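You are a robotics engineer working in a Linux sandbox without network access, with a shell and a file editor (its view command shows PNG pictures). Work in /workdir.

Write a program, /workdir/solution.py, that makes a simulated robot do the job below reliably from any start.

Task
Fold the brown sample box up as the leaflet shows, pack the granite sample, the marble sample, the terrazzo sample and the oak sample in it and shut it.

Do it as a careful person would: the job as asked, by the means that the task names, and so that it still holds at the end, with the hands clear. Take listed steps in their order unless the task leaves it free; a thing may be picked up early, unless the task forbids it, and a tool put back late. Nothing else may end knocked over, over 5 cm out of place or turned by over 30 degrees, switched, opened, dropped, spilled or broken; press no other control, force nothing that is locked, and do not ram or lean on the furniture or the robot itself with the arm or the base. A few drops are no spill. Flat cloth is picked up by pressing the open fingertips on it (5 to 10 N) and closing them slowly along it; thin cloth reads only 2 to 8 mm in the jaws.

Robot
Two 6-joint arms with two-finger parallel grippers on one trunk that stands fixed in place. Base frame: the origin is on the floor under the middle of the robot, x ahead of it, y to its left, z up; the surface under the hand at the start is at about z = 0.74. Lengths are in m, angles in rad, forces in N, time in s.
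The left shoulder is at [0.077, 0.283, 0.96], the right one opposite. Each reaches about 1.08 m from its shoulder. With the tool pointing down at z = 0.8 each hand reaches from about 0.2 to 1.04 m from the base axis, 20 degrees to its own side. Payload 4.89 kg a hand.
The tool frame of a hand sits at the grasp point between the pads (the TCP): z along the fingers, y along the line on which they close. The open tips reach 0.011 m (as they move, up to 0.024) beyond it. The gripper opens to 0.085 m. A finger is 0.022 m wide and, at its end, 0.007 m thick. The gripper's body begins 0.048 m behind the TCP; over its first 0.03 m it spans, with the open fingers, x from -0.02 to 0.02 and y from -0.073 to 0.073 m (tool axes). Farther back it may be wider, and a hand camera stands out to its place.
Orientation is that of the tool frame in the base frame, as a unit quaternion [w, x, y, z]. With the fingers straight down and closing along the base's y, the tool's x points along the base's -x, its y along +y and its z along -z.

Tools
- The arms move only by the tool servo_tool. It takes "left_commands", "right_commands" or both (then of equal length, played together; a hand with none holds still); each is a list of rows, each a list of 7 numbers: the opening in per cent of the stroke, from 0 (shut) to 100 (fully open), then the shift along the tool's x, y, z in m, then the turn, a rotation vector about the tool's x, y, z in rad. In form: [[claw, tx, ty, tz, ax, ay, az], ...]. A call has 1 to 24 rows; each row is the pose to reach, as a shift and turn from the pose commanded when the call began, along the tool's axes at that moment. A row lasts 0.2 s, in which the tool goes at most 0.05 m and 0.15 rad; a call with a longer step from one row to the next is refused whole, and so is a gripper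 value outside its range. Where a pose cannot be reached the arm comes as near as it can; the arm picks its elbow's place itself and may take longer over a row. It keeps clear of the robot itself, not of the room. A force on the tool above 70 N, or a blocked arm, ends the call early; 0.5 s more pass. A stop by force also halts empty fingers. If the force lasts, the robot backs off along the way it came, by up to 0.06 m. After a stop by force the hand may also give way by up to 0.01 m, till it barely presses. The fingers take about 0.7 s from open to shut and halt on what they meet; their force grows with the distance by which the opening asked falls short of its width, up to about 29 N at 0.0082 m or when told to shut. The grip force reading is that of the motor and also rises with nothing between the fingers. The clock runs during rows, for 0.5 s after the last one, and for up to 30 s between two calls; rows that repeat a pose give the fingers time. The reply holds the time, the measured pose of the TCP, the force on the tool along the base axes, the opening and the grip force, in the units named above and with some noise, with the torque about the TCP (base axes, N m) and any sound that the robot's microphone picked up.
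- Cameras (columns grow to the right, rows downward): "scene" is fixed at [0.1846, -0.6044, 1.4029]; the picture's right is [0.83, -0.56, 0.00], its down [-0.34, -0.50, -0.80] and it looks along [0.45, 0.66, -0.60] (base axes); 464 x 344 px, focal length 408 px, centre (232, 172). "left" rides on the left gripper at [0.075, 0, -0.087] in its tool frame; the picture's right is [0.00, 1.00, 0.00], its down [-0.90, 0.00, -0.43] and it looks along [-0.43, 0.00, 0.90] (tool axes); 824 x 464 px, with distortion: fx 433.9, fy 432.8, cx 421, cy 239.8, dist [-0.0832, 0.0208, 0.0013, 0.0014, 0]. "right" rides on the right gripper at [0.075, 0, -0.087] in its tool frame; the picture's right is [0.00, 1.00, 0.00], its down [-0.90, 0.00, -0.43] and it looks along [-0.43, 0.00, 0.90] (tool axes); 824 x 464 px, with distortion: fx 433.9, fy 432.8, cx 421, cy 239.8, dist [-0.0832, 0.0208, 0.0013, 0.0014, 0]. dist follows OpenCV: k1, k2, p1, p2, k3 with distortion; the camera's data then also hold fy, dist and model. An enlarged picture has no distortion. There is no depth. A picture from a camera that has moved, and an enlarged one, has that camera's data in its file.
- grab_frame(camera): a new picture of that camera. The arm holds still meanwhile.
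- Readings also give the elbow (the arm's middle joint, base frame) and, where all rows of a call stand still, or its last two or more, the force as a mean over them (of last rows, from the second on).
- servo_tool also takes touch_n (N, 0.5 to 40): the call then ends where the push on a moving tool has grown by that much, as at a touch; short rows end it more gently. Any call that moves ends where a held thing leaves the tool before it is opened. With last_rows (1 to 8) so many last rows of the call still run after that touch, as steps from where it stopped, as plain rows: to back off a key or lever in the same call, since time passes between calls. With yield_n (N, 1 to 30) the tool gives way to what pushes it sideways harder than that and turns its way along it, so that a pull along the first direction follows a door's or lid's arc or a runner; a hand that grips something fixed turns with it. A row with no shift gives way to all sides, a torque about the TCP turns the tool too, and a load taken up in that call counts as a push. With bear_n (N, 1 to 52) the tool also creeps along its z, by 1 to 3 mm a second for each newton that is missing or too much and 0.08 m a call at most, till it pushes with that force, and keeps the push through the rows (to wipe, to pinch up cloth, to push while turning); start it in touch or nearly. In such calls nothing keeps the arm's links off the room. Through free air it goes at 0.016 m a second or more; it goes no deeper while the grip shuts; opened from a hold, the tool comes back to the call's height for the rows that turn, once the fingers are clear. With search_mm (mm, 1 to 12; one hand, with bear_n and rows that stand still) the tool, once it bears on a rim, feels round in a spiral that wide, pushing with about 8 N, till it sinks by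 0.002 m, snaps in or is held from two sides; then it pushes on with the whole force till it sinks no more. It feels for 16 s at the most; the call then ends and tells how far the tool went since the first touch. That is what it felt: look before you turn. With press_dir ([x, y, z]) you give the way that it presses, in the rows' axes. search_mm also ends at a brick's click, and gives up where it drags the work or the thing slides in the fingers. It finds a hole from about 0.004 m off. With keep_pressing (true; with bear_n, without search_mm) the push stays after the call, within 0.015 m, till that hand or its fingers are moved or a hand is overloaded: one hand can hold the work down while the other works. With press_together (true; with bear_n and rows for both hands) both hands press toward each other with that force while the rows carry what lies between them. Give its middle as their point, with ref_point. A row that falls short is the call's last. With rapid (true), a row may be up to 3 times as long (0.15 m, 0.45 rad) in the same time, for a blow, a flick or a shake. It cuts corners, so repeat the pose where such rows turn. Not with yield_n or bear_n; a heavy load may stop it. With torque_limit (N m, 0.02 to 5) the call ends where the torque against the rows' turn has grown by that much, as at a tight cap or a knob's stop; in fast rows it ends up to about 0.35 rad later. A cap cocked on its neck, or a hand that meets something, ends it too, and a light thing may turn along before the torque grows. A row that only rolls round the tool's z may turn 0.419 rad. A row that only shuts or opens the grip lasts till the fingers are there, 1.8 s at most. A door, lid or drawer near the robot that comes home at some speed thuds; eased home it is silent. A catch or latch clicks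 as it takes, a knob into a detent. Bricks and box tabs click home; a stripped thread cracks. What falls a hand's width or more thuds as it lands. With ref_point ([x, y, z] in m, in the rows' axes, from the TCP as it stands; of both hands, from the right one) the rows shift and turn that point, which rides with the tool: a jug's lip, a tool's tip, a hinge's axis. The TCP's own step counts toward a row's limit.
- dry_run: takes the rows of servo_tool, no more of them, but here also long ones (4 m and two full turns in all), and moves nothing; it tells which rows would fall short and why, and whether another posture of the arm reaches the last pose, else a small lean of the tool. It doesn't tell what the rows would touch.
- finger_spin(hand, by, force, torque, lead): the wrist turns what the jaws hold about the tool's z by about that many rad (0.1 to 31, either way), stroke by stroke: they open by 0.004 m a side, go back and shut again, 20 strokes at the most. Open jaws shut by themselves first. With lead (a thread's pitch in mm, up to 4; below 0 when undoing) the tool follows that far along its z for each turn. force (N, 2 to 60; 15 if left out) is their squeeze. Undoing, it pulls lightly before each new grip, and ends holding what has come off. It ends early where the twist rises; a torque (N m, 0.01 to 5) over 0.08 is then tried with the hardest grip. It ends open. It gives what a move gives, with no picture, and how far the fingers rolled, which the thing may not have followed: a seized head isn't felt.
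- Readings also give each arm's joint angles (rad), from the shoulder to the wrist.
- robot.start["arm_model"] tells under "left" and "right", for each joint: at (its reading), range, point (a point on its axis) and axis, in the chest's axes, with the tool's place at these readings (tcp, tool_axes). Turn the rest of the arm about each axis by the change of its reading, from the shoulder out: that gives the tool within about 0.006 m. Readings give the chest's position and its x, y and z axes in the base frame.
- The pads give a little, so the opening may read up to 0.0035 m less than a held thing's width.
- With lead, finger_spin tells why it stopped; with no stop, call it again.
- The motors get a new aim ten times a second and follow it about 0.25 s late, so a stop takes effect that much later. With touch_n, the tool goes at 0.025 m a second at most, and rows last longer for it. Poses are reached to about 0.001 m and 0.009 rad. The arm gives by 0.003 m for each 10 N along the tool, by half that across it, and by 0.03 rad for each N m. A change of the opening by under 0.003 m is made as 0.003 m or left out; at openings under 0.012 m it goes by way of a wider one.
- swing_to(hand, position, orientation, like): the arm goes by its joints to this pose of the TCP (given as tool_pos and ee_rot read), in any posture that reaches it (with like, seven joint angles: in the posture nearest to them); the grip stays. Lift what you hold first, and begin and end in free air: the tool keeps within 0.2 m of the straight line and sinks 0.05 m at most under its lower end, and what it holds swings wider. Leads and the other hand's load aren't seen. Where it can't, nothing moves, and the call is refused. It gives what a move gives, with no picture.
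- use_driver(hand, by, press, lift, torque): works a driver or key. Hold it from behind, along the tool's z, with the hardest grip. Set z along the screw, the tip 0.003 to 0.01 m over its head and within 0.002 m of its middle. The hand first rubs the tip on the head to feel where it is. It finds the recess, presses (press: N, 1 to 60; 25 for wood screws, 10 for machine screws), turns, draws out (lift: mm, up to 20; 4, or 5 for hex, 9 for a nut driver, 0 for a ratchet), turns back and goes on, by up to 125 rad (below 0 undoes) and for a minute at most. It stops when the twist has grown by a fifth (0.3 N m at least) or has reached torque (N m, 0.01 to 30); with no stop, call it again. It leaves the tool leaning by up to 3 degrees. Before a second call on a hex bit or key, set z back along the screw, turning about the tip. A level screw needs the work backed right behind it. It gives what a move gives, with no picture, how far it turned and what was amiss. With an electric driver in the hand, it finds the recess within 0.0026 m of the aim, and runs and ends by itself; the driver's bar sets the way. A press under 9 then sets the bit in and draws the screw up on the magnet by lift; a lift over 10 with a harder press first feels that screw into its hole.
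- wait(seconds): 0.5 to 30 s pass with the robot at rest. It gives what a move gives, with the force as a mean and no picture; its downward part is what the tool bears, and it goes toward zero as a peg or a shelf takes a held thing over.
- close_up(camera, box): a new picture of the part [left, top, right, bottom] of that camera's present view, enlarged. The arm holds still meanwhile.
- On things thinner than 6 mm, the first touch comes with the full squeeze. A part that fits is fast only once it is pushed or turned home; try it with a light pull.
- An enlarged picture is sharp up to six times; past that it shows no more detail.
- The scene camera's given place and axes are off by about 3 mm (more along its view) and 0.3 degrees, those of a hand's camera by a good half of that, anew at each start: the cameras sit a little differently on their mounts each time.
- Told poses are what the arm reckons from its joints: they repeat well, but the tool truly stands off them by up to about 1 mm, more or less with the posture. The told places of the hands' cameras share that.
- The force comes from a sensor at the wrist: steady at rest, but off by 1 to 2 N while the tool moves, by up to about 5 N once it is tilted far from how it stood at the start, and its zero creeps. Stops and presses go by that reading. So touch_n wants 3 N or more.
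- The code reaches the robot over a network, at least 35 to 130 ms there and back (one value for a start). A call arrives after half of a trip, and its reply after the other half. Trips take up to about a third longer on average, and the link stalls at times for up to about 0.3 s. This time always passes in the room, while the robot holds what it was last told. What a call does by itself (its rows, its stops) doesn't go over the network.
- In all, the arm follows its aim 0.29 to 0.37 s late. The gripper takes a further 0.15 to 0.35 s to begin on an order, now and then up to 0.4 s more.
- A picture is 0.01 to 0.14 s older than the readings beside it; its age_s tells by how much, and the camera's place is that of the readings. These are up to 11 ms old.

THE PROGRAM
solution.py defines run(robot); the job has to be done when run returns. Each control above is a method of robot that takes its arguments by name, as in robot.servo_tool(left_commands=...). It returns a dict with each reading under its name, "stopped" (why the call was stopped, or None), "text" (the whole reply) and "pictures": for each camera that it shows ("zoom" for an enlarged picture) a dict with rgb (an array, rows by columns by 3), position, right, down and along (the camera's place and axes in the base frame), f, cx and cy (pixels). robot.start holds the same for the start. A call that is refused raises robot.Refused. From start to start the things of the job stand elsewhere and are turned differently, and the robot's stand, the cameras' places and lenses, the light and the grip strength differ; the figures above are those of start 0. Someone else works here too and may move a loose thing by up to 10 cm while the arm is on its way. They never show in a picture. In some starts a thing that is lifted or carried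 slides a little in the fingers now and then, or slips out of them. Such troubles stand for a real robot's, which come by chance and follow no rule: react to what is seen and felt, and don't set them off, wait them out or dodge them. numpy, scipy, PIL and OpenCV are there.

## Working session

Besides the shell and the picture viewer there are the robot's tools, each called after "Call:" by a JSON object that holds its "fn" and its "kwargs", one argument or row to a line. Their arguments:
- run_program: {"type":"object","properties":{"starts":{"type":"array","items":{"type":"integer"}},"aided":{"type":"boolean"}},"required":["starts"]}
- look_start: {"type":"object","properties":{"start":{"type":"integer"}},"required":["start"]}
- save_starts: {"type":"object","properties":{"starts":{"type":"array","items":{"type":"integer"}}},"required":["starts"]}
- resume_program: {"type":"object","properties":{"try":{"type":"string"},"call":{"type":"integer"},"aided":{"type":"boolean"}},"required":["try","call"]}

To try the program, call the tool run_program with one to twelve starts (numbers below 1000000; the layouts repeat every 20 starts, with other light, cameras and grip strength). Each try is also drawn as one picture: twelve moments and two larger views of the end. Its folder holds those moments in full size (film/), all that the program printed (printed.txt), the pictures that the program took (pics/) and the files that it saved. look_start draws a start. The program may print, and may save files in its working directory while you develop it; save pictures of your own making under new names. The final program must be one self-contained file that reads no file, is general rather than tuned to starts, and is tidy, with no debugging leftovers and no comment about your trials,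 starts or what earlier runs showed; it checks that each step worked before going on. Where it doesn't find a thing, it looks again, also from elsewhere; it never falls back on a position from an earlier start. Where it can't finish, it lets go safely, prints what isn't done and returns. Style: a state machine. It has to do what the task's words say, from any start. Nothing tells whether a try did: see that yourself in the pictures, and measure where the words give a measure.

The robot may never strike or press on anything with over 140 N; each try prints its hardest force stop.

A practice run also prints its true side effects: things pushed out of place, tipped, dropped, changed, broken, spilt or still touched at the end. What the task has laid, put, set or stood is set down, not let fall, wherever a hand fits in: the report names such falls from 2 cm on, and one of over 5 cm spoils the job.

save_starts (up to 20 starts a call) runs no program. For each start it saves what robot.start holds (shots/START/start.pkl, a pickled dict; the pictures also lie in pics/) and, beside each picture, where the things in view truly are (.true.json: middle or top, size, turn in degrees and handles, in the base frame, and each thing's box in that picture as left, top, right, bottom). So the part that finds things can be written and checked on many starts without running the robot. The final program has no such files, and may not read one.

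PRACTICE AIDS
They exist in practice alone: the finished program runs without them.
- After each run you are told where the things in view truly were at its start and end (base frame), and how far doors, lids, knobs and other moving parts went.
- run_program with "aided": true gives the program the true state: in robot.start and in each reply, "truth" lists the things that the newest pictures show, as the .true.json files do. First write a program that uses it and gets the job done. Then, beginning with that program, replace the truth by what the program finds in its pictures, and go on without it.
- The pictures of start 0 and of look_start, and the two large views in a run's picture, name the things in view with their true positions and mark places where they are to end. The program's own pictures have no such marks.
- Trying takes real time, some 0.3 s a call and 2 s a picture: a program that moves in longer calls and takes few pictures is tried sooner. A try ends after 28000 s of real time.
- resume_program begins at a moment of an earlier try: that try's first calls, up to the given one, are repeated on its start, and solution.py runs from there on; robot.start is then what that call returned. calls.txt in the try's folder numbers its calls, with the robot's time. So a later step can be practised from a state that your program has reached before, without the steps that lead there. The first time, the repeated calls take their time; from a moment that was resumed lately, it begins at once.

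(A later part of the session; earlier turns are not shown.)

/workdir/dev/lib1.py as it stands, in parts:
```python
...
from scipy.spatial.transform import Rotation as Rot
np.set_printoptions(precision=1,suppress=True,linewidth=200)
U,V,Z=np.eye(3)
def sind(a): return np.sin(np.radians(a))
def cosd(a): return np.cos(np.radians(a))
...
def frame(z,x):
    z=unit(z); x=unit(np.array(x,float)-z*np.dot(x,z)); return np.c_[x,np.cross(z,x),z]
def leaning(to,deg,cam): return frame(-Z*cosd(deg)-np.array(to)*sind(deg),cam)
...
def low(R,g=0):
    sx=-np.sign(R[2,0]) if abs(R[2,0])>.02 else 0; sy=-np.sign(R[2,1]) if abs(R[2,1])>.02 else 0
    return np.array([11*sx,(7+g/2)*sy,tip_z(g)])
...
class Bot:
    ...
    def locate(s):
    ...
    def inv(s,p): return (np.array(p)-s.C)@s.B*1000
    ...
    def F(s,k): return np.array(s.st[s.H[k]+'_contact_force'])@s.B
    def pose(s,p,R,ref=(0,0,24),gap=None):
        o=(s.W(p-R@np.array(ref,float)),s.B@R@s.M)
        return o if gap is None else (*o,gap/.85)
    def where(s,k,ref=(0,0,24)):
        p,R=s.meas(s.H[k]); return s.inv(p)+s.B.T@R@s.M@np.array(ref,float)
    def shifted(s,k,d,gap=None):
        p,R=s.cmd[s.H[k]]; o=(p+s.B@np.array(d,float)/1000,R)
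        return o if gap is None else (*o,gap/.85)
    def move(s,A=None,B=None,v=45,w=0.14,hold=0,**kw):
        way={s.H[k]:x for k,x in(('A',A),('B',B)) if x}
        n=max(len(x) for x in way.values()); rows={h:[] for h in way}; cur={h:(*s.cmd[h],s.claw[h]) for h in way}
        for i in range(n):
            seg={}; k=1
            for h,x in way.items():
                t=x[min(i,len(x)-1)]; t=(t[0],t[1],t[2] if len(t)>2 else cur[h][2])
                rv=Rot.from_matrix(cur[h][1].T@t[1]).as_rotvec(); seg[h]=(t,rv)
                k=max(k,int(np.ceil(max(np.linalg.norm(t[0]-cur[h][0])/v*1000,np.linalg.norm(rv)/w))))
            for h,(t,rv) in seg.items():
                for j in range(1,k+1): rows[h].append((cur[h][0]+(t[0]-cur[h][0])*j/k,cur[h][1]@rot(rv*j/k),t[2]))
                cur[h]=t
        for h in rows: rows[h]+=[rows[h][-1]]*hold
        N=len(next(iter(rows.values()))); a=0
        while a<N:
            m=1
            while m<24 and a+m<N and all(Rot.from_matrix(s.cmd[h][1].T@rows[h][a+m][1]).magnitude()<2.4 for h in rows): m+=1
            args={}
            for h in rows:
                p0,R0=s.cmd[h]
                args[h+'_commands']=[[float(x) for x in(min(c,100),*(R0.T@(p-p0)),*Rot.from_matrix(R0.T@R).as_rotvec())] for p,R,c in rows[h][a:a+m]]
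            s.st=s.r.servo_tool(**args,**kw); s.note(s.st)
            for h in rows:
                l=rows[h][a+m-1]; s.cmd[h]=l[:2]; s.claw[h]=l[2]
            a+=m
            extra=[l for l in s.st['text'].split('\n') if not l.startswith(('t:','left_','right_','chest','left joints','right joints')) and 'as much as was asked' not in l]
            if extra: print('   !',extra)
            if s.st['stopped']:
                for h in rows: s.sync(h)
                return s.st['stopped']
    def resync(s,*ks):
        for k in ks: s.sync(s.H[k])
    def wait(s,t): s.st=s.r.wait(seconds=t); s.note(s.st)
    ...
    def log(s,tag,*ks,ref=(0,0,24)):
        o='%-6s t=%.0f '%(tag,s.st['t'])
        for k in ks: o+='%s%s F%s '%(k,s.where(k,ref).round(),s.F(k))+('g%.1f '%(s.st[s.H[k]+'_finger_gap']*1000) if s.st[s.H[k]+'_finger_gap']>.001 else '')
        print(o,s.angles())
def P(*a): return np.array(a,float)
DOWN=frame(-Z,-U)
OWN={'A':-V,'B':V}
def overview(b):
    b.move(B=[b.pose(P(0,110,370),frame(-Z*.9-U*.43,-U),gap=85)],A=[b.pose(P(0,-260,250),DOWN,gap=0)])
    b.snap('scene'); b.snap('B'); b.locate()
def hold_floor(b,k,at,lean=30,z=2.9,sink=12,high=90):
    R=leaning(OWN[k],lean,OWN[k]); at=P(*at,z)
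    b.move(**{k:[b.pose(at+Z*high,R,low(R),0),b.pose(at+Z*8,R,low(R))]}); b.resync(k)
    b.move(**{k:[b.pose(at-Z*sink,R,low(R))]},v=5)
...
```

Call:
{"fn": "run_program", "kwargs": {
  "starts": [16,6,13],
  "aided": true
}}

```text
start 16: the program ran to its end; ended at 157 s after 58 calls; force stops 0; side effects: none; picture: runs/012_start16/film.png
truly, at the start (base frame, m): brown sample box middle [0.535, -0.033, 0.741], turned 4.0 degrees; granite sample middle [0.609, 0.339, 0.75], turned -3.0 degrees; brown sample box inside top [0.535, -0.032, 0.743], turned 4.0 degrees; marble sample middle [0.678, 0.249, 0.75], turned 40.0 degrees; terrazzo sample middle [0.556, -0.441, 0.75], turned -10.0 degrees; oak sample middle [0.608, -0.315, 0.75], turned 70.0 degrees; brown sample box lid middle [0.519, 0.183, 0.741], turned to 0.0 degrees (shut 90.0, open 0.0); brown sample box inner wall middle [0.547, -0.2, 0.741], turned to 0.0 degrees (shut 90.0, open 0.0); brown sample box back wall middle [0.527, 0.078, 0.741], turned to -0.0 degrees (shut 90.0, open 0.0); brown sample box right lid wing middle [0.625, 0.194, 0.741], turned to 0.0 degrees (shut 90.0, open 0.0); brown sample box wall top middle [0.545, -0.172, 0.741], turned to -0.0 degrees (shut 90.0, open 0.0); brown sample box right back ear middle [0.643, 0.085, 0.741], turned to 0.0 degrees (shut 90.0, open 0.0); brown sample box front wall middle [0.543, -0.144, 0.741], turned to -0.0 degrees (shut 90.0, open 0.0); brown sample box left lid wing middle [0.413, 0.179, 0.741], turned to 0.0 degrees (shut 90.0, open 0.0); brown sample box right front ear middle [0.659, -0.137, 0.741], turned to -0.0 degrees (shut 90.0, open 0.0); brown sample box left back ear middle [0.411, 0.068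, 0.741], turned to 0.0 degrees (shut 90.0, open 0.0)
truly, at the end (base frame, m): brown sample box middle [0.537, -0.033, 0.742], turned 4.0 degrees; granite sample middle [0.609, 0.339, 0.75], turned -3.0 degrees; brown sample box inside top [0.537, -0.032, 0.743], turned 4.0 degrees; marble sample middle [0.679, 0.25, 0.75], turned 38.0 degrees; terrazzo sample middle [0.556, -0.441, 0.75], turned -10.0 degrees; oak sample middle [0.608, -0.315, 0.75], turned 70.0 degrees; brown sample box inner wall middle [0.548, -0.2, 0.742], turned to -0.0 degrees (shut 90.0, open 0.0); brown sample box wall top middle [0.547, -0.172, 0.742], turned to -0.0 degrees (shut 90.0, open 0.0); brown sample box right front ear middle [0.611, -0.114, 0.772], turned to 85.4 degrees (shut 90.0, open 0.0); brown sample box front wall middle [0.545, -0.144, 0.742], turned to 0.1 degrees (shut 90.0, open 0.0); brown sample box left front ear middle [0.429, -0.153, 0.742], turned to 0.3 degrees (shut 90.0, open 0.0); brown sample box right back ear middle [0.601, 0.057, 0.771], turned to 85.2 degrees (shut 90.0, open 0.0); brown sample box right side middle [0.634, -0.027, 0.766], turned to 77.8 degrees (shut 90.0, open 0.0); brown sample box back wall middle [0.53, 0.078, 0.742], turned to -0.0 degrees (shut 90.0, open 0.0); brown sample box left side middle [0.421, -0.041, 0.742], turned to 0.1 degrees (shut 90.0, open 0.0); brown sample box lid middle [0.523, 0.183, 0.741], turned to 0.0 degrees (shut 90.0, open 0.0)
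truly, parts that move: brown sample box lid turns from 90 (shut) to 0 (open) degrees: 0 at the start, 0 to 0 on the way, 0 at the end; brown sample box inner wall turns from 90 (shut) to 0 (open) degrees: 0 at the start, 0 to 0 on the way, -0 at the end; brown sample box back wall turns from 90 (shut) to 0 (open) degrees: -0 at the start, -0 to 0.2 on the way, -0 at the end; brown sample box right lid wing turns from 90 (shut) to 0 (open) degrees: 0 at the start, 0 to 0 on the way, 0 at the end; brown sample box wall top turns from 90 (shut) to 0 (open) degrees: -0 at the start, -0 to -0 on the way, -0 at the end; brown sample box right back ear turns from 90 (shut) to 0 (open) degrees: 0 at the start, 0 to 145.1 on the way, 85.2 at the end; brown sample box front wall turns from 90 (shut) to 0 (open) degrees: -0 at the start, -0 to 0.4 on the way, 0.1 at the end; brown sample box left lid wing turns from 90 (shut) to 0 (open) degrees: 0 at the start, 0 to 0 on the way, 0 at the end
16
hold   t=7 B[0. 5. 8.] F[-5.4  1.9 27.6]   |[-0. -1.] y4
bite   t=12 A[139. -26.   1.] F[19.2 -2.6  0.1]   |[-1. -1.] y4
pry    t=15 A[124. -27.  36.] F[11.9 -3.9  6. ]  Rs=46 |[-1. -1.] y4
rest   t=18  Rs=18 |[-1. -1.] y4
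fold   t=30 A[ 67. -25.  30.] F[2.  0.3 3.6]  Rs=132 |[-1. -1.] y4
set    t=32  Rs=77 |[-1. -1.] y4
bite   t=37 A[-138.  -25.    0.] F[-16.7  -1.3   9.7]  Rs=77 |[ 3. -0.] y4
pry    t=40 A[-119.  -24.   32.] F[ 0.3 -0.2  0.3]  Rs=77 |[ 5. -0.] y4
rest   t=42  Rs=77 |[ 5. -0.] y4
fold   t=55 A[-66. -24.  27.] F[ 0.1 -0.4  0.5]  Rs=77 |[ 4. -0.] y4
set    t=57  Rs=77 |[ 4. -0.] y4
sides  t=60  Rs=77 |[ 3. -1.] y4
pinch  t=65 B[-92.  30.  28.] F[ 0.2 -0.1  1.1]  Rs=77 |[0. 0.] y4
ear    t=77 A[-59. -62.  29.] F[ 0.2 -0.5  0.5]  Rs=77 |[0. 0.] y4
set    t=80  Rs=77 |[0. 0.] y4
pinch  t=88 B[91. 30. 29.] F[ 0.6 -0.5  1.2] g2.9  Rs=90 |[0. 0.] y4
ear    t=100 A[ 60. -62.  30.] F[-0.3 -0.9  0.3]  Rs=90 Rfe=146 |[0. 0.] y4
set    t=102  Rs=90 Rfe=85 |[0. 0.] y4
pinch  t=114 A[ 91. -30.  29.] F[-0.4 -1.4  2.1] g2.9  Rs=90 Rfe=85 |[0. 0.] y4
ear    t=125 B[59. 63. 30.] F[-0.4  0.7 -0.7]  Rs=90 Rfe=85 Rbe=145 |[0. 1.] y4
set    t=128  Rs=90 Rfe=85 Rbe=85 |[-1.  1.] y4
pinch  t=137 A[-91. -30.  28.] F[-0.3 -1.5  0. ]  Rfe=85 |[0. 0.] y4
ear    t=148 B[-59.  62.  30.] F[-0.1  0.2  0.9]  Rs=78 Rfe=85 Rbe=85 |[0. 0.] y4
set    t=151  Rbe=85 |[0. 0.] y4
ears   t=154  Rfe=85 Rbe=85 |[0. 0.] y4

start 6: the program ran to its end; ended at 158 s after 58 calls; force stops 0; side effects: none; picture: runs/012_start6/film.png
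truly, at the start (base frame, m): brown sample box middle [0.562, 0.185, 0.741], turned 141.0 degrees; granite sample middle [0.683, 0.487, 0.75], turned -27.0 degrees; brown sample box inside top [0.56, 0.183, 0.743], turned 141.0 degrees; marble sample middle [0.77, 0.336, 0.75], turned 165.0 degrees; terrazzo sample middle [0.867, -0.32, 0.75], turned -26.0 degrees; oak sample middle [0.59, -0.308, 0.75], turned 62.0 degrees; brown sample box left lid wing middle [0.504, -0.053, 0.741], turned to 0.0 degrees (shut 90.0, open 0.0); brown sample box inner wall middle [0.667, 0.314, 0.741], turned to -0.0 degrees (shut 90.0, open 0.0); brown sample box wall top middle [0.65, 0.292, 0.741], turned to -0.0 degrees (shut 90.0, open 0.0); brown sample box left back ear middle [0.581, 0.026, 0.741], turned to 0.0 degrees (shut 90.0, open 0.0); brown sample box front wall middle [0.632, 0.271, 0.741], turned to -0.0 degrees (shut 90.0, open 0.0); brown sample box right front ear middle [0.543, 0.345, 0.741], turned to -0.0 degrees (shut 90.0, open 0.0); brown sample box lid middle [0.424, 0.017, 0.741], turned to -0.0 degrees (shut 90.0, open 0.0); brown sample box lid flap middle [0.36, -0.062, 0.741], turned to 0.0 degrees (shut 90.0, open 0.0); brown sample box left front ear middle [0.723, 0.198, 0.741], turned to -0.0 degrees (shut 90.0, open 0.0); brown sample box back wall middle [0.491, 0.099, 0.741], turned to -0.0 degrees (shut 90.0, open 0.0)
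truly, at the end (base frame, m): brown sample box middle [0.565, 0.184, 0.741], turned 140.0 degrees; granite sample middle [0.683, 0.487, 0.75], turned -27.0 degrees; brown sample box inside top [0.564, 0.183, 0.743], turned 140.0 degrees; marble sample middle [0.77, 0.336, 0.75], turned 165.0 degrees; terrazzo sample middle [0.867, -0.32, 0.75], turned -26.0 degrees; oak sample middle [0.59, -0.308, 0.75], turned 62.0 degrees; brown sample box inner wall middle [0.672, 0.312, 0.742], turned to -0.0 degrees (shut 90.0, open 0.0); brown sample box wall top middle [0.654, 0.291, 0.742], turned to -0.0 degrees (shut 90.0, open 0.0); brown sample box front wall middle [0.636, 0.27, 0.742], turned to 0.1 degrees (shut 90.0, open 0.0); brown sample box left front ear middle [0.726, 0.196, 0.742], turned to 0.0 degrees (shut 90.0, open 0.0); brown sample box right front ear middle [0.548, 0.345, 0.742], turned to 0.1 degrees (shut 90.0, open 0.0); brown sample box back wall middle [0.494, 0.099, 0.741], turned to 0.0 degrees (shut 90.0, open 0.0); brown sample box left side middle [0.654, 0.11, 0.742], turned to 0.3 degrees (shut 90.0, open 0.0); brown sample box right side middle [0.476, 0.259, 0.742], turned to 0.0 degrees (shut 90.0, open 0.0); brown sample box left back ear middle [0.583, 0.025, 0.742], turned to 0.3 degrees (shut 90.0, open 0.0); brown sample box lid middle [0.426, 0.018, 0.741], turned to -0.0 degrees (shut 90.0, open 0.0)
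truly, parts that move: brown sample box left lid wing turns from 90 (shut) to 0 (open) degrees: 0 at the start, 0 to 0 on the way, 0 at the end; brown sample box inner wall turns from 90 (shut) to 0 (open) degrees: -0 at the start, -0 to -0 on the way, -0 at the end; brown sample box wall top turns from 90 (shut) to 0 (open) degrees: -0 at the start, -0 to -0 on the way, -0 at the end; brown sample box left back ear turns from 90 (shut) to 0 (open) degrees: 0 at the start, 0 to 0.3 on the way, 0.3 at the end; brown sample box front wall turns from 90 (shut) to 0 (open) degrees: -0 at the start, -0 to 0.2 on the way, 0.1 at the end; brown sample box right front ear turns from 90 (shut) to 0 (open) degrees: -0 at the start, -0 to 0.1 on the way, 0.1 at the end; brown sample box lid turns from 90 (shut) to 0 (open) degrees: -0 at the start, -0 to -0 on the way, -0 at the end; brown sample box lid flap turns from 90 (shut) to 0 (open) degrees: 0 at the start, 0 to 0 on the way, 0 at the end
16
hold   t=8 B[0. 5. 8.] F[-0.6  4.5 20.3]   |[0. 0.] y141
bite   t=12 A[137. -26.   1.] F[13.7 -2.4  1.3]   |[-3. -0.] y141
pry    t=15 A[120. -26.  32.] F[ 0.4  0.  -0.4]   |[-4. -0.] y141
rest   t=18   |[-4. -0.] y141
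fold   t=30 A[ 67. -25.  28.] F[ 0.2 -0.   0.1]   |[-4. -0.] y141
set    t=32   |[-3. -1.] y141
bite   t=37 A[-137.  -25.    1.] F[-16.5  -1.    8.7]   |[ 3. -1.] y140
pry    t=40 A[-119.  -25.   32.] F[-0.3 -0.2  0. ]   |[ 4. -1.] y140
rest   t=42   |[ 4. -1.] y140
fold   t=55 A[-67. -25.  27.] F[-0.1 -0.   0.3]   |[ 4. -2.] y140
set    t=57   |[ 4. -2.] y140
sides  t=60   |[ 3. -1.] y140
pinch  t=65 B[-92.  30.  28.] F[-0.1 -0.9 -0.5]   |[0. 0.] y140
ear    t=77 A[-60. -63.  30.] F[ 0.2 -0.2  0.3]   |[0. 0.] y140
set    t=80   |[0. 0.] y140
pinch  t=88 B[92. 30. 28.] F[-0.1 -1.6 -0.4]   |[0. 0.] y140
ear    t=100 A[ 60. -62.  30.] F[-0.6 -0.5  0.2]   |[0. 0.] y140
set    t=103   |[0. 0.] y140
pinch  t=114 A[ 91. -30.  27.] F[-0.6  1.3  0.9]   |[0. 0.] y140
ear    t=126 B[60. 62. 30.] F[-0.1 -0.2  0.1]   |[0. 0.] y140
set    t=129   |[0. 0.] y140
pinch  t=137 A[-91. -30.  28.] F[-1.1  1.   0.5]   |[0. 0.] y140
ear    t=149 B[-60.  62.  30.] F[ 0.4 -0.1  0.2]   |[0. 0.] y140
set    t=152   |[0. 0.] y140
ears   t=154   |[0. 0.] y140

start 13: the program ran to its end; ended at 169 s after 60 calls; force stops 1, the hardest at 70 N; side effects: none; picture: runs/012_start13/film.png
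truly, at the start (base frame, m): brown sample box middle [0.445, -0.104, 0.741], turned -15.0 degrees; granite sample middle [0.381, 0.316, 0.75], turned -129.0 degrees; brown sample box inside top [0.446, -0.103, 0.743], turned -15.0 degrees; marble sample middle [0.67, 0.317, 0.75], turned 123.0 degrees; terrazzo sample middle [0.695, -0.446, 0.75], turned -169.0 degrees; oak sample middle [0.63, -0.218, 0.75], turned 149.0 degrees; brown sample box right front ear middle [0.528, -0.243, 0.741], turned to -0.0 degrees (shut 90.0, open 0.0); brown sample box inner wall middle [0.402, -0.265, 0.741], turned to -0.0 degrees (shut 90.0, open 0.0); brown sample box wall top middle [0.409, -0.238, 0.741], turned to -0.0 degrees (shut 90.0, open 0.0); brown sample box right side middle [0.557, -0.135, 0.741], turned to 0.0 degrees (shut 90.0, open 0.0); brown sample box front wall middle [0.416, -0.212, 0.741], turned to -0.0 degrees (shut 90.0, open 0.0); brown sample box lid flap middle [0.529, 0.203, 0.741], turned to 0.0 degrees (shut 90.0, open 0.0); brown sample box lid middle [0.502, 0.105, 0.741], turned to 0.0 degrees (shut 90.0, open 0.0); brown sample box right lid wing middle [0.606, 0.081, 0.741], turned to 0.0 degrees (shut 90.0, open 0.0); brown sample box left lid wing middle [0.401, 0.136, 0.741], turned to 0.0 degrees (shut 90.0, open 0.0); leaflet middle [0.827, -0.121, 0.873], turned -87.0 degrees
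truly, at the end (base frame, m): brown sample box middle [0.441, -0.105, 0.742], turned -16.0 degrees; granite sample middle [0.381, 0.316, 0.75], turned -129.0 degrees; brown sample box inside top [0.442, -0.103, 0.743], turned -16.0 degrees; marble sample middle [0.67, 0.317, 0.75], turned 123.0 degrees; terrazzo sample middle [0.695, -0.446, 0.75], turned -169.0 degrees; oak sample middle [0.63, -0.218, 0.75], turned 149.0 degrees; brown sample box inner wall middle [0.396, -0.265, 0.742], turned to -0.1 degrees (shut 90.0, open 0.0); brown sample box wall top middle [0.404, -0.239, 0.742], turned to -0.1 degrees (shut 90.0, open 0.0); brown sample box right front ear middle [0.484, -0.205, 0.772], turned to 86.3 degrees (shut 90.0, open 0.0); brown sample box front wall middle [0.411, -0.212, 0.742], turned to 0.1 degrees (shut 90.0, open 0.0); brown sample box left front ear middle [0.299, -0.181, 0.742], turned to 0.7 degrees (shut 90.0, open 0.0); brown sample box right back ear middle [0.532, -0.041, 0.771], turned to 84.9 degrees (shut 90.0, open 0.0); brown sample box right side middle [0.535, -0.131, 0.766], turned to 77.1 degrees (shut 90.0, open 0.0); brown sample box back wall middle [0.471, 0.003, 0.742], turned to -0.0 degrees (shut 90.0, open 0.0); brown sample box left side middle [0.329, -0.073, 0.742], turned to 0.0 degrees (shut 90.0, open 0.0); brown sample box lid middle [0.5, 0.105, 0.741], turned to 0.0 degrees (shut 90.0, open 0.0)
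truly, parts that move: brown sample box right front ear turns from 90 (shut) to 0 (open) degrees: -0 at the start, -0 to 146.4 on the way, 86.3 at the end; brown sample box inner wall turns from 90 (shut) to 0 (open) degrees: -0 at the start, -0.1 to -0 on the way, -0.1 at the end; brown sample box wall top turns from 90 (shut) to 0 (open) degrees: -0 at the start, -0.1 to -0 on the way, -0.1 at the end; brown sample box right side turns from 90 (shut) to 0 (open) degrees: 0 at the start, 0 to 131 on the way, 77.1 at the end; brown sample box front wall turns from 90 (shut) to 0 (open) degrees: -0 at the start, -0 to 0.3 on the way, 0.1 at the end; brown sample box lid flap turns from 90 (shut) to 0 (open) degrees: 0 at the start, 0 to 0 on the way, 0 at the end; brown sample box lid turns from 90 (shut) to 0 (open) degrees: 0 at the start, 0 to 0 on the way, 0 at the end; brown sample box right lid wing turns from 90 (shut) to 0 (open) degrees: 0 at the start, 0 to 0.1 on the way, 0 at the end
rest   t=54  Rs=76 |[-4. -0.] y-16
   ! ['stops so far: 1, the hardest at 70 N']
fold   t=66 A[-63. -26.  26.] F[-0.2  0.   0.6]  Rs=76 |[-4. -0.] y-16
   ! ['stops so far: 1, the hardest at 70 N']
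set    t=68  Rs=76 |[-4. -0.] y-16
   ! ['stops so far: 1, the hardest at 70 N']
   ! ['stops so far: 1, the hardest at 70 N']
sides  t=72  Rs=76 |[-4. -0.] y-16
   ! ['stops so far: 1, the hardest at 70 N']
   ! ['stops so far: 1, the hardest at 70 N']
   ! ['stops so far: 1, the hardest at 70 N']
pinch  t=78 B[-92.  30.  28.] F[-0.2  0.4 -1.2]  Rs=76 |[0. 0.] y-16
   ! ['stops so far: 1, the hardest at 70 N']
   ! ['stops so far: 1, the hardest at 70 N']
ear    t=89 A[-60. -63.  30.] F[-0.  -0.3  0.4]  Rs=76 |[0. 0.] y-16
   ! ['stops so far: 1, the hardest at 70 N']
set    t=92  Rs=76 |[0. 0.] y-16
   ! ['stops so far: 1, the hardest at 70 N']
   ! ['stops so far: 1, the hardest at 70 N']
   ! ['stops so far: 1, the hardest at 70 N']
   ! ['stops so far: 1, the hardest at 70 N']
pinch  t=101 B[92. 31. 28.] F[0.3 0.4 0.6] g2.7  Rs=90 |[ 0. -1.] y-16
   ! ['stops so far: 1, the hardest at 70 N']
   ! ['stops so far: 1, the hardest at 70 N']
ear    t=113 A[ 60. -62.  30.] F[-0.6 -0.7  0. ]  Rs=90 Rfe=146 |[ 0. -1.] y-16
   ! ['stops so far: 1, the hardest at 70 N']
set    t=116  Rs=90 Rfe=86 |[ 0. -1.] y-16
   ! ['stops so far: 1, the hardest at 70 N']
   ! ['stops so far: 1, the hardest at 70 N']
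   ! ['stops so far: 1, the hardest at 70 N']
   ! ['stops so far: 1, the hardest at 70 N']
pinch  t=127 A[ 92. -29.  28.] F[0.8 0.3 1.8] g2.7  Rs=90 Rfe=86 |[ 0. -1.] y-15
   ! ['stops so far: 1, the hardest at 70 N']
   ! ['stops so far: 1, the hardest at 70 N']
ear    t=139 B[60. 63. 30.] F[-0.5  1.5  0.2]  Rs=90 Rfe=86 Rbe=145 |[ 0. -1.] y-16
   ! ['stops so far: 1, the hardest at 70 N']
set    t=142  Rs=90 Rfe=86 Rbe=85 |[ 0. -1.] y-16
   ! ['stops so far: 1, the hardest at 70 N']
   ! ['stops so far: 1, the hardest at 70 N']
   ! ['stops so far: 1, the hardest at 70 N']
   ! ['stops so far: 1, the hardest at 70 N']
pinch  t=150 A[-91. -30.  28.] F[0.1 0.5 0.7]  Rfe=86 |[0. 0.] y-16
   ! ['stops so far: 1, the hardest at 70 N']
   ! ['stops so far: 1, the hardest at 70 N']
ear    t=161 B[-60.  63.  30.] F[0.2 1.1 0.1]  Rs=77 Rfe=86 Rbe=85 |[0. 0.] y-16
   ! ['stops so far: 1, the hardest at 70 N']
set    t=164  Rbe=85 |[0. 0.] y-16
   ! ['stops so far: 1, the hardest at 70 N']
ears   t=166  Rfe=86 Rbe=85 |[0. 0.] y-16
   ! ['stops so far: 1, the hardest at 70 N']
```

```bash
cd /workdir; grep -v "stops so far" runs/012_start13/printed.txt | head -14 | cut -c1-420; ls runs/012_start13/film
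```

```text
16
hold   t=8 B[0. 6. 8.] F[-6.1  1.6 26.5]   |[0. 0.] y-15
bite   t=13 A[139. -26.   1.] F[20.2 -2.8  0.2]   |[-1. -0.] y-16
pry    t=15 A[124. -26.  36.] F[12.7 -3.6  6.3]  Rs=46 |[-1. -0.] y-16
rest   t=18  Rs=18 |[-1. -0.] y-16
fold   t=31 A[ 68. -25.  29.] F[ 1.8 -0.3  4.3]  Rs=131 |[-1. -0.] y-16
set    t=33  Rs=77 |[-1. -0.] y-16
bite   t=49 A[-131.  -25.    3.] F[-8.6 -0.4 15.4]  Rs=76 |[-4. -0.] y-16
pry    t=52 A[-116.  -25.   31.] F[ 0.4  0.1 -0.2]  Rs=76 |[-4. -0.] y-16
rest   t=54  Rs=76 |[-4. -0.] y-16
fold   t=66 A[-63. -26.  26.] F[-0.2  0.   0.6]  Rs=76 |[-4. -0.] y-16
set    t=68  Rs=76 |[-4. -0.] y-16
sides  t=72  Rs=76 |[-4. -0.] y-16
pinch  t=78 B[-92.  30.  28.] F[-0.2  0.4 -1.2]  Rs=76 |[0. 0.] y-16
00_0s.png
01_8s.png
02_23s.png
03_46s.png
04_59s.png
05_72s.png
06_89s.png
07_101s.png
08_113s.png
09_139s.png
10_161s.png
11_169s.png
```

View /workdir/runs/012_start13/film.png

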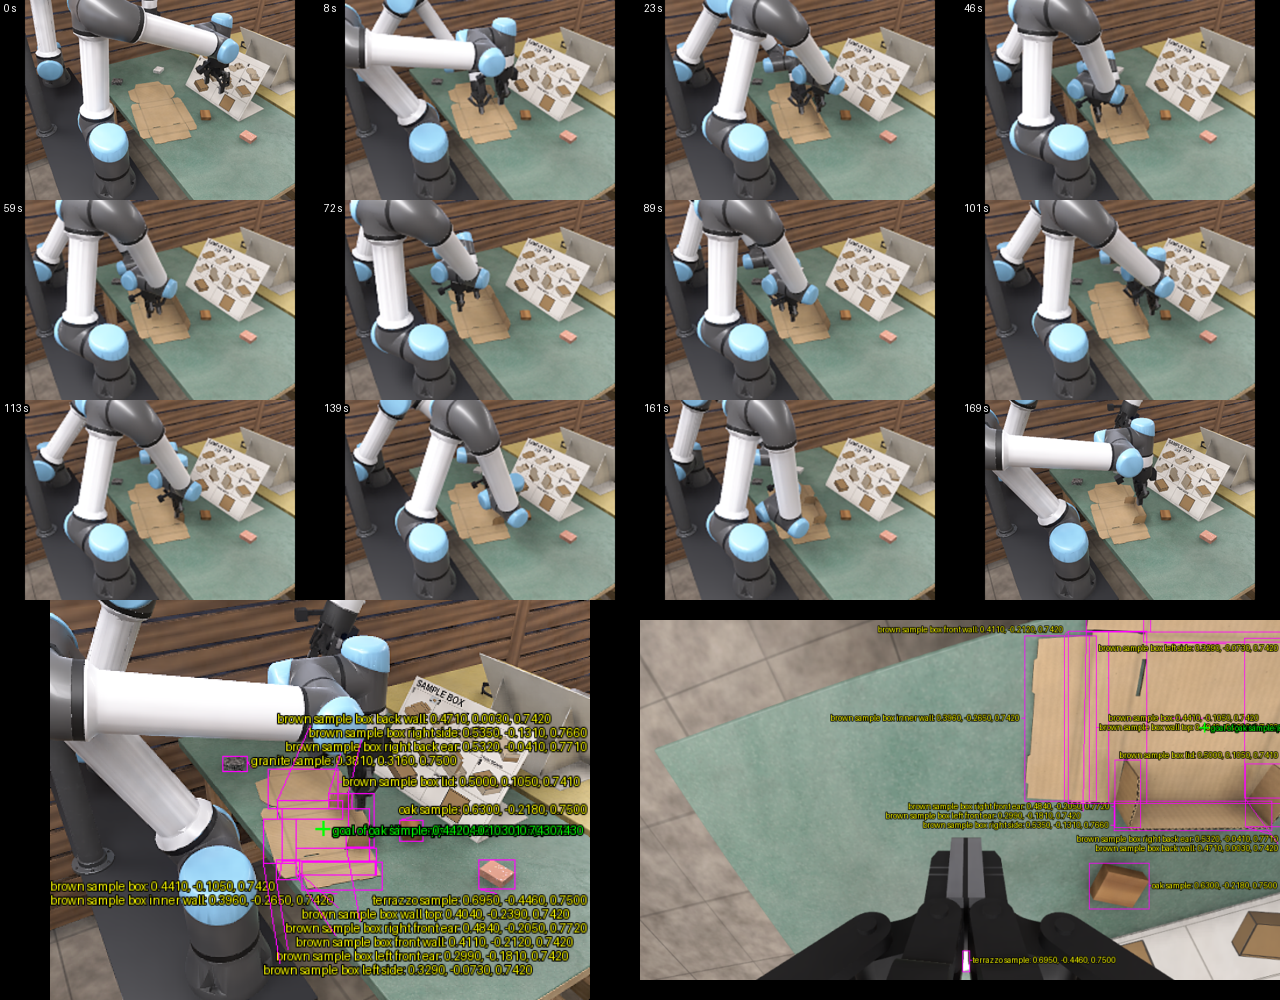

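```bash
cd /workdir; sed -n 9,13p runs/012_start13/printed.txt | cut -c1-700; sed -n 10,16p runs/012_start13/calls.txt
```

```text
   ! ['stops so far: 1, the hardest at 70 N']
   ! ['stops so far: 1, the hardest at 70 N']
   ! ['stops so far: 1, the hardest at 70 N']
bite   t=49 A[-131.  -25.    3.] F[-8.6 -0.4 15.4]  Rs=76 |[-4. -0.] y-16
   ! ['stops so far: 1, the hardest at 70 N']
10 18.4 s servo_tool
11 23.0 s servo_tool
12 30.6 s wait
13 32.6 s servo_tool
14 34.2 s servo_tool
15 40.5 s servo_tool
16 45.9 s servo_tool
```

View /workdir/runs/012_start13/film/03_46s.png

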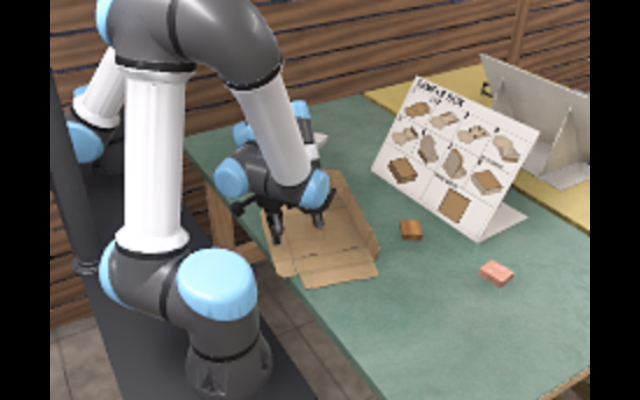

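```bash
cd /workdir; grep -h "stopped" runs/012_start13/printed.txt | cut -c1-300; python3 - <<'E'
s=open('dev/lib1.py').read()
s=s.replace("'left joints','right joints'))","'left joints','right joints','stops so far'))")
s=s.replace("np.set_printoptions(","LOG=open('log.txt','w')\ndef print(*a): LOG.write(' '.join(map(str,a))+'\\n'); LOG.flush()\nnp.set_printoptions(")
a=s.index('def hold_floor'); 
s=s[:a]
open('dev/lib1.py','w').write(s)
E
cat > dev/st1.py <<'E'
TARE={}
def force(b,k): return b.F(k)-TARE[k]
def bear(b,k,want,tol=2.5,n=4,mask=(1,1,1)):
    for i in range(n):
        e=(force(b,k)-want)*mask
        if np.abs(e).max()<tol: return
        b.move(**{k:[b.shifted(k,np.clip(e*.36,-6,6))]},v=4,hold=1)
def hold_floor(b,k,at,lean=30,z=2.9,high=90,f=36,side=P(0,0,0)):
    R=leaning(OWN[k],lean,OWN[k]); at=P(*at,z)
    b.move(**{k:[b.pose(at+Z*high,R,low(R),0),b.pose(at+Z*6,R,low(R))]},hold=1); b.resync(k); TARE[k]=b.F(k)
    b.move(**{k:[b.pose(at-Z*f*.3,R,low(R))]},v=5,hold=1); bear(b,k,side+Z*f)
def let_go(b,k,up=80):
    d=b.where(k)-(b.inv(b.cmd[b.H[k]][0])+b.B.T@b.cmd[b.H[k]][1][:,2]*24)
    b.move(**{k:[b.shifted(k,d),b.shifted(k,d+Z*5)]},v=5); b.move(**{k:[b.shifted(k,Z*up)]})
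def push_frame(e,lean,cam=-U,n=Z):
    R=frame(-n*cosd(lean)-e*sind(lean),cam)
    if abs(R[:,0]@e)>.3: return R,P(-11*np.sign(R[:,0]@e),0,24)
    return R,P(0,-7*np.sign(R[:,1]@e),24)
def pry(b,k,O,e,L,cam=-U,top=42,f=15,high=70):
    R,ref=push_frame(e,2.3,cam); O=P(*O[:2],0)
    b.move(**{k:[b.pose(O+e*(L+8)+Z*high,R,ref,0),b.pose(O+e*(L+6)+Z*5,R,ref)]},hold=1); b.resync(k); TARE[k]=b.F(k)
    b.move(**{k:[b.pose(O+e*(L+4)-Z*.5,R,ref),b.pose(O+e*(L-f*.3)-Z*.5,R,ref)]},v=3,hold=1); b.log('bite',k,ref=ref)
    bear(b,k,e*f+Z*1,tol=1.6); b.log('bite',k,ref=ref)
    t0=0
    for ts in((4,8,12),np.linspace(17,top,5)):
        b.move(**{k:[b.shifted(k,e*L*(cosd(t)-cosd(t0))+Z*L*(sind(t)-sind(t0))) for t in ts]},v=5); b.log('pry',k,ref=ref); t0=ts[-1]
    b.move(**{k:[b.pose(O+e*(L+8)+Z*L*sind(top),R,ref)]},v=10)
def on_panel(O,e,n,t,r): return O+r*(cosd(t)*e+sind(t)*n)+1.45*(sind(t)*e-cosd(t)*n)
def fold_flat(b,k,O,e,L,top,hold,cam=-U):
    R,ref=push_frame(e,30,cam)
    b.move(**{k:[b.pose(O+e*(L+8)+Z*12,R,ref)]}); b.log('rest')
    way=[]
    for t in np.linspace(20,top,int(top/8)):
        R,ref=push_frame(e,30*max(0,1-t/75),cam); p=on_panel(O,e,Z,t,L-13); p[2]=max(p[2],13)
        way.append(b.pose(p,R,ref))
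    b.move(**{k:way},v=7); b.wait(hold); b.log('fold',k,ref=ref)
    b.move(**{k:[b.shifted(k,e*20+Z*15),b.shifted(k,e*45+Z*45)]},v=10); b.log('set')
def sides(b):
    hold_floor(b,'B',(0,25),side=-U*5); b.log('hold','B')
    for s in(1,-1):
        O=P(s*91.5,-30,1.45)
        b.move(A=[b.pose(P(x,-160,80),DOWN) for x in (110,s*140)])
        bear(b,'B',-U*5*s+Z*36); b.log('hold','B')
        pry(b,'A',O,s*U,49.2); fold_flat(b,'A',O,s*U,49.2,136,7)
    let_go(b,'B')
def pinch_side(b,k,s):
    R=leaning(OWN[k],30,OWN[k]); at=P(s*91.5,0,0)+OWN[k]*30
    b.move(**{k:[b.pose(at+s*U*5+Z*85,R,gap=42),b.pose(at+s*U*5+Z*28,R)]}); b.resync(k)
    b.move(**{k:[b.pose(at+Z*28,R),b.pose(at+Z*28,R,gap=0)]},hold=3)
def ear(b,k,s,top=155):
    e=OWN[k]; n=-s*U; O=P(s*91.5,0,30)+e*83.2
    def at(t):
        m=sind(t)*e-cosd(t)*n
        return on_panel(O,e,n,t,34)+m*max(11*abs(m[0])+7*abs(m[1]),7.5*abs(m[0])+18*abs(m[1]))
    b.move(**{k:[b.pose(at(-15)+Z*45,DOWN,gap=0),b.pose(at(-15),DOWN)]}); b.resync(k)
    b.move(**{k:[b.pose(at(t),DOWN) for t in np.linspace(-15,top,15)]},v=12); b.wait(6); b.log('ear',k)
    b.move(**{k:[b.pose(at(t),DOWN) for t in np.linspace(top,70,7)]+[b.pose(at(70)+Z*50,DOWN)]},v=15); b.log('set')
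def ears(b):
    for k,o,order in(('A','B',(-1,1)),('B','A',(1,-1))):
        for s in order:
            b.locate()
            b.move(**{k:[b.pose(P(s*110,0,85)+OWN[k]*150,DOWN,gap=0)]})
            pinch_side(b,o,s); b.log('pinch',o)
            ear(b,k,s)
            b.move(**{o:[b.shifted(o,Z*0,gap=42)]*3+[b.shifted(o,Z*60)]})
E
cat > dev/st2.py <<'E'
def front_up(b):
    b.locate()
    b.move(A=[b.pose(P(0,-200,90),DOWN,gap=0)])
    hold_floor(b,'B',(0,40),side=V*3); b.log('hold','B')
    pry(b,'A',P(0,-86.5,0),-V,103.5,cam=-V,top=32,f=10); b.log('rest')
E
cat > dev/e5.py <<'E'
def run(robot):
    b=Bot(robot); b.locate(); overview(b); print(len(b.T))
    sides(b); b.log('sides'); ears(b); b.log('ears')
    front_up(b)
E
cat dev/lib1.py dev/st1.py dev/st2.py dev/e5.py > solution.py
```

```text
   ! ['stops so far: 1, the hardest at 70 N', 'stopped in row 5 (left hand): the force on the tool passed its limit at 70 N (the readings are from after the stop) (hand on the other arm); the commanded pose is now the measured one']
```

Call:
{"fn": "run_program", "kwargs": {
  "starts": [16,6],
  "aided": true
}}

```text
start 16: the program ran to its end; ended at 195 s after 76 calls; force stops 0; side effects: sb box is still touched; picture: runs/013_start16/film.png
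truly, at the start (base frame, m): brown sample box middle [0.535, -0.033, 0.741], turned 4.0 degrees; granite sample middle [0.609, 0.339, 0.75], turned -3.0 degrees; brown sample box inside top [0.535, -0.032, 0.743], turned 4.0 degrees; marble sample middle [0.678, 0.249, 0.75], turned 40.0 degrees; terrazzo sample middle [0.556, -0.441, 0.75], turned -10.0 degrees; oak sample middle [0.608, -0.315, 0.75], turned 70.0 degrees; brown sample box lid middle [0.519, 0.183, 0.741], turned to 0.0 degrees (shut 90.0, open 0.0); brown sample box inner wall middle [0.547, -0.2, 0.741], turned to 0.0 degrees (shut 90.0, open 0.0); brown sample box back wall middle [0.527, 0.078, 0.741], turned to -0.0 degrees (shut 90.0, open 0.0); brown sample box right lid wing middle [0.625, 0.194, 0.741], turned to 0.0 degrees (shut 90.0, open 0.0); brown sample box wall top middle [0.545, -0.172, 0.741], turned to -0.0 degrees (shut 90.0, open 0.0); brown sample box right back ear middle [0.643, 0.085, 0.741], turned to 0.0 degrees (shut 90.0, open 0.0); brown sample box front wall middle [0.543, -0.144, 0.741], turned to -0.0 degrees (shut 90.0, open 0.0); brown sample box left lid wing middle [0.413, 0.179, 0.741], turned to 0.0 degrees (shut 90.0, open 0.0); brown sample box right front ear middle [0.659, -0.137, 0.741], turned to -0.0 degrees (shut 90.0, open 0.0); brown sample box left back ear middle [0.411, 0.068, 0.741], turned to 0.0 degrees (shut 90.0, open 0.0)
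truly, at the end (base frame, m): brown sample box middle [0.537, -0.034, 0.741], turned 5.0 degrees; granite sample middle [0.609, 0.339, 0.75], turned -3.0 degrees; brown sample box inside top [0.537, -0.033, 0.743], turned 5.0 degrees; marble sample middle [0.679, 0.25, 0.75], turned 39.0 degrees; terrazzo sample middle [0.556, -0.441, 0.75], turned -10.0 degrees; oak sample middle [0.608, -0.315, 0.75], turned 70.0 degrees; brown sample box back wall middle [0.528, 0.077, 0.741], turned to 0.2 degrees (shut 90.0, open 0.0); brown sample box right back ear middle [0.599, 0.055, 0.771], turned to 87.9 degrees (shut 90.0, open 0.0); brown sample box left back ear middle [0.461, 0.044, 0.771], turned to 88.1 degrees (shut 90.0, open 0.0); brown sample box inner wall middle [0.55, -0.2, 0.742], turned to -0.6 degrees (shut 90.0, open 0.0); brown sample box wall top middle [0.548, -0.173, 0.742], turned to -0.6 degrees (shut 90.0, open 0.0); brown sample box right side middle [0.633, -0.027, 0.766], turned to 78.3 degrees (shut 90.0, open 0.0); brown sample box left side middle [0.44, -0.042, 0.766], turned to 78.1 degrees (shut 90.0, open 0.0); brown sample box front wall middle [0.546, -0.145, 0.742], turned to 0.6 degrees (shut 90.0, open 0.0); brown sample box right front ear middle [0.611, -0.113, 0.771], turned to 88.5 degrees (shut 90.0, open 0.0); brown sample box left front ear middle [0.476, -0.123, 0.772], turned to 89.4 degrees (shut 90.0, open 0.0)
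truly, parts that move: brown sample box lid turns from 90 (shut) to 0 (open) degrees: 0 at the start, -0.1 to 0 on the way, 0 at the end; brown sample box inner wall turns from 90 (shut) to 0 (open) degrees: 0 at the start, -0.6 to 5.5 on the way, -0.6 at the end; brown sample box back wall turns from 90 (shut) to 0 (open) degrees: -0 at the start, -0.1 to 0.2 on the way, 0.2 at the end; brown sample box right lid wing turns from 90 (shut) to 0 (open) degrees: 0 at the start, 0 to 0 on the way, 0 at the end; brown sample box wall top turns from 90 (shut) to 0 (open) degrees: -0 at the start, -0.6 to 6 on the way, -0.6 at the end; brown sample box right back ear turns from 90 (shut) to 0 (open) degrees: 0 at the start, -0.1 to 149.5 on the way, 87.9 at the end; brown sample box front wall turns from 90 (shut) to 0 (open) degrees: -0 at the start, -0 to 6.2 on the way, 0.6 at the end; brown sample box left lid wing turns from 90 (shut) to 0 (open) degrees: 0 at the start, 0 to 0 on the way, 0 at the end

start 6: the program ran to its end; ended at 198 s after 79 calls; force stops 0; side effects: sb box is still touched; picture: runs/013_start6/film.png
truly, at the start (base frame, m): brown sample box middle [0.562, 0.185, 0.741], turned 141.0 degrees; granite sample middle [0.683, 0.487, 0.75], turned -27.0 degrees; brown sample box inside top [0.56, 0.183, 0.743], turned 141.0 degrees; marble sample middle [0.77, 0.336, 0.75], turned 165.0 degrees; terrazzo sample middle [0.867, -0.32, 0.75], turned -26.0 degrees; oak sample middle [0.59, -0.308, 0.75], turned 62.0 degrees; brown sample box left lid wing middle [0.504, -0.053, 0.741], turned to 0.0 degrees (shut 90.0, open 0.0); brown sample box inner wall middle [0.667, 0.314, 0.741], turned to -0.0 degrees (shut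 90.0, open 0.0); brown sample box wall top middle [0.65, 0.292, 0.741], turned to -0.0 degrees (shut 90.0, open 0.0); brown sample box left back ear middle [0.581, 0.026, 0.741], turned to 0.0 degrees (shut 90.0, open 0.0); brown sample box front wall middle [0.632, 0.271, 0.741], turned to -0.0 degrees (shut 90.0, open 0.0); brown sample box right front ear middle [0.543, 0.345, 0.741], turned to -0.0 degrees (shut 90.0, open 0.0); brown sample box lid middle [0.424, 0.017, 0.741], turned to -0.0 degrees (shut 90.0, open 0.0); brown sample box lid flap middle [0.36, -0.062, 0.741], turned to 0.0 degrees (shut 90.0, open 0.0); brown sample box left front ear middle [0.723, 0.198, 0.741], turned to -0.0 degrees (shut 90.0, open 0.0); brown sample box back wall middle [0.491, 0.099, 0.741], turned to -0.0 degrees (shut 90.0, open 0.0)
truly, at the end (base frame, m): brown sample box middle [0.562, 0.185, 0.741], turned 141.0 degrees; granite sample middle [0.683, 0.487, 0.75], turned -27.0 degrees; brown sample box inside top [0.561, 0.184, 0.743], turned 141.0 degrees; marble sample middle [0.77, 0.336, 0.75], turned 165.0 degrees; terrazzo sample middle [0.867, -0.32, 0.75], turned -26.0 degrees; oak sample middle [0.59, -0.308, 0.75], turned 62.0 degrees; brown sample box back wall middle [0.491, 0.099, 0.741], turned to 0.1 degrees (shut 90.0, open 0.0); brown sample box inner wall middle [0.667, 0.314, 0.742], turned to -0.1 degrees (shut 90.0, open 0.0); brown sample box wall top middle [0.65, 0.293, 0.742], turned to -0.2 degrees (shut 90.0, open 0.0); brown sample box front wall middle [0.632, 0.271, 0.742], turned to 0.4 degrees (shut 90.0, open 0.0); brown sample box right side middle [0.472, 0.259, 0.741], turned to 0.1 degrees (shut 90.0, open 0.0); brown sample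 box left side middle [0.652, 0.112, 0.742], turned to 0.1 degrees (shut 90.0, open 0.0); brown sample box right back ear middle [0.402, 0.173, 0.742], turned to 0.2 degrees (shut 90.0, open 0.0); brown sample box left back ear middle [0.582, 0.026, 0.742], turned to 0.1 degrees (shut 90.0, open 0.0); brown sample box right front ear middle [0.543, 0.346, 0.742], turned to -0.0 degrees (shut 90.0, open 0.0); brown sample box left front ear middle [0.723, 0.199, 0.742], turned to -0.0 degrees (shut 90.0, open 0.0)
truly, parts that move: brown sample box left lid wing turns from 90 (shut) to 0 (open) degrees: 0 at the start, 0 to 0 on the way, -0 at the end; brown sample box inner wall turns from 90 (shut) to 0 (open) degrees: -0 at the start, -0.1 to 6 on the way, -0.1 at the end; brown sample box wall top turns from 90 (shut) to 0 (open) degrees: -0 at the start, -0.2 to 6.5 on the way, -0.2 at the end; brown sample box left back ear turns from 90 (shut) to 0 (open) degrees: 0 at the start, 0 to 0.1 on the way, 0.1 at the end; brown sample box front wall turns from 90 (shut) to 0 (open) degrees: -0 at the start, -0 to 5.8 on the way, 0.4 at the end; brown sample box right front ear turns from 90 (shut) to 0 (open) degrees: -0 at the start, -0 to -0 on the way, -0 at the end; brown sample box lid turns from 90 (shut) to 0 (open) degrees: -0 at the start, -0.1 to -0 on the way, -0.1 at the end; brown sample box lid flap turns from 90 (shut) to 0 (open) degrees: 0 at the start, 0 to 0 on the way, 0 at the end
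```

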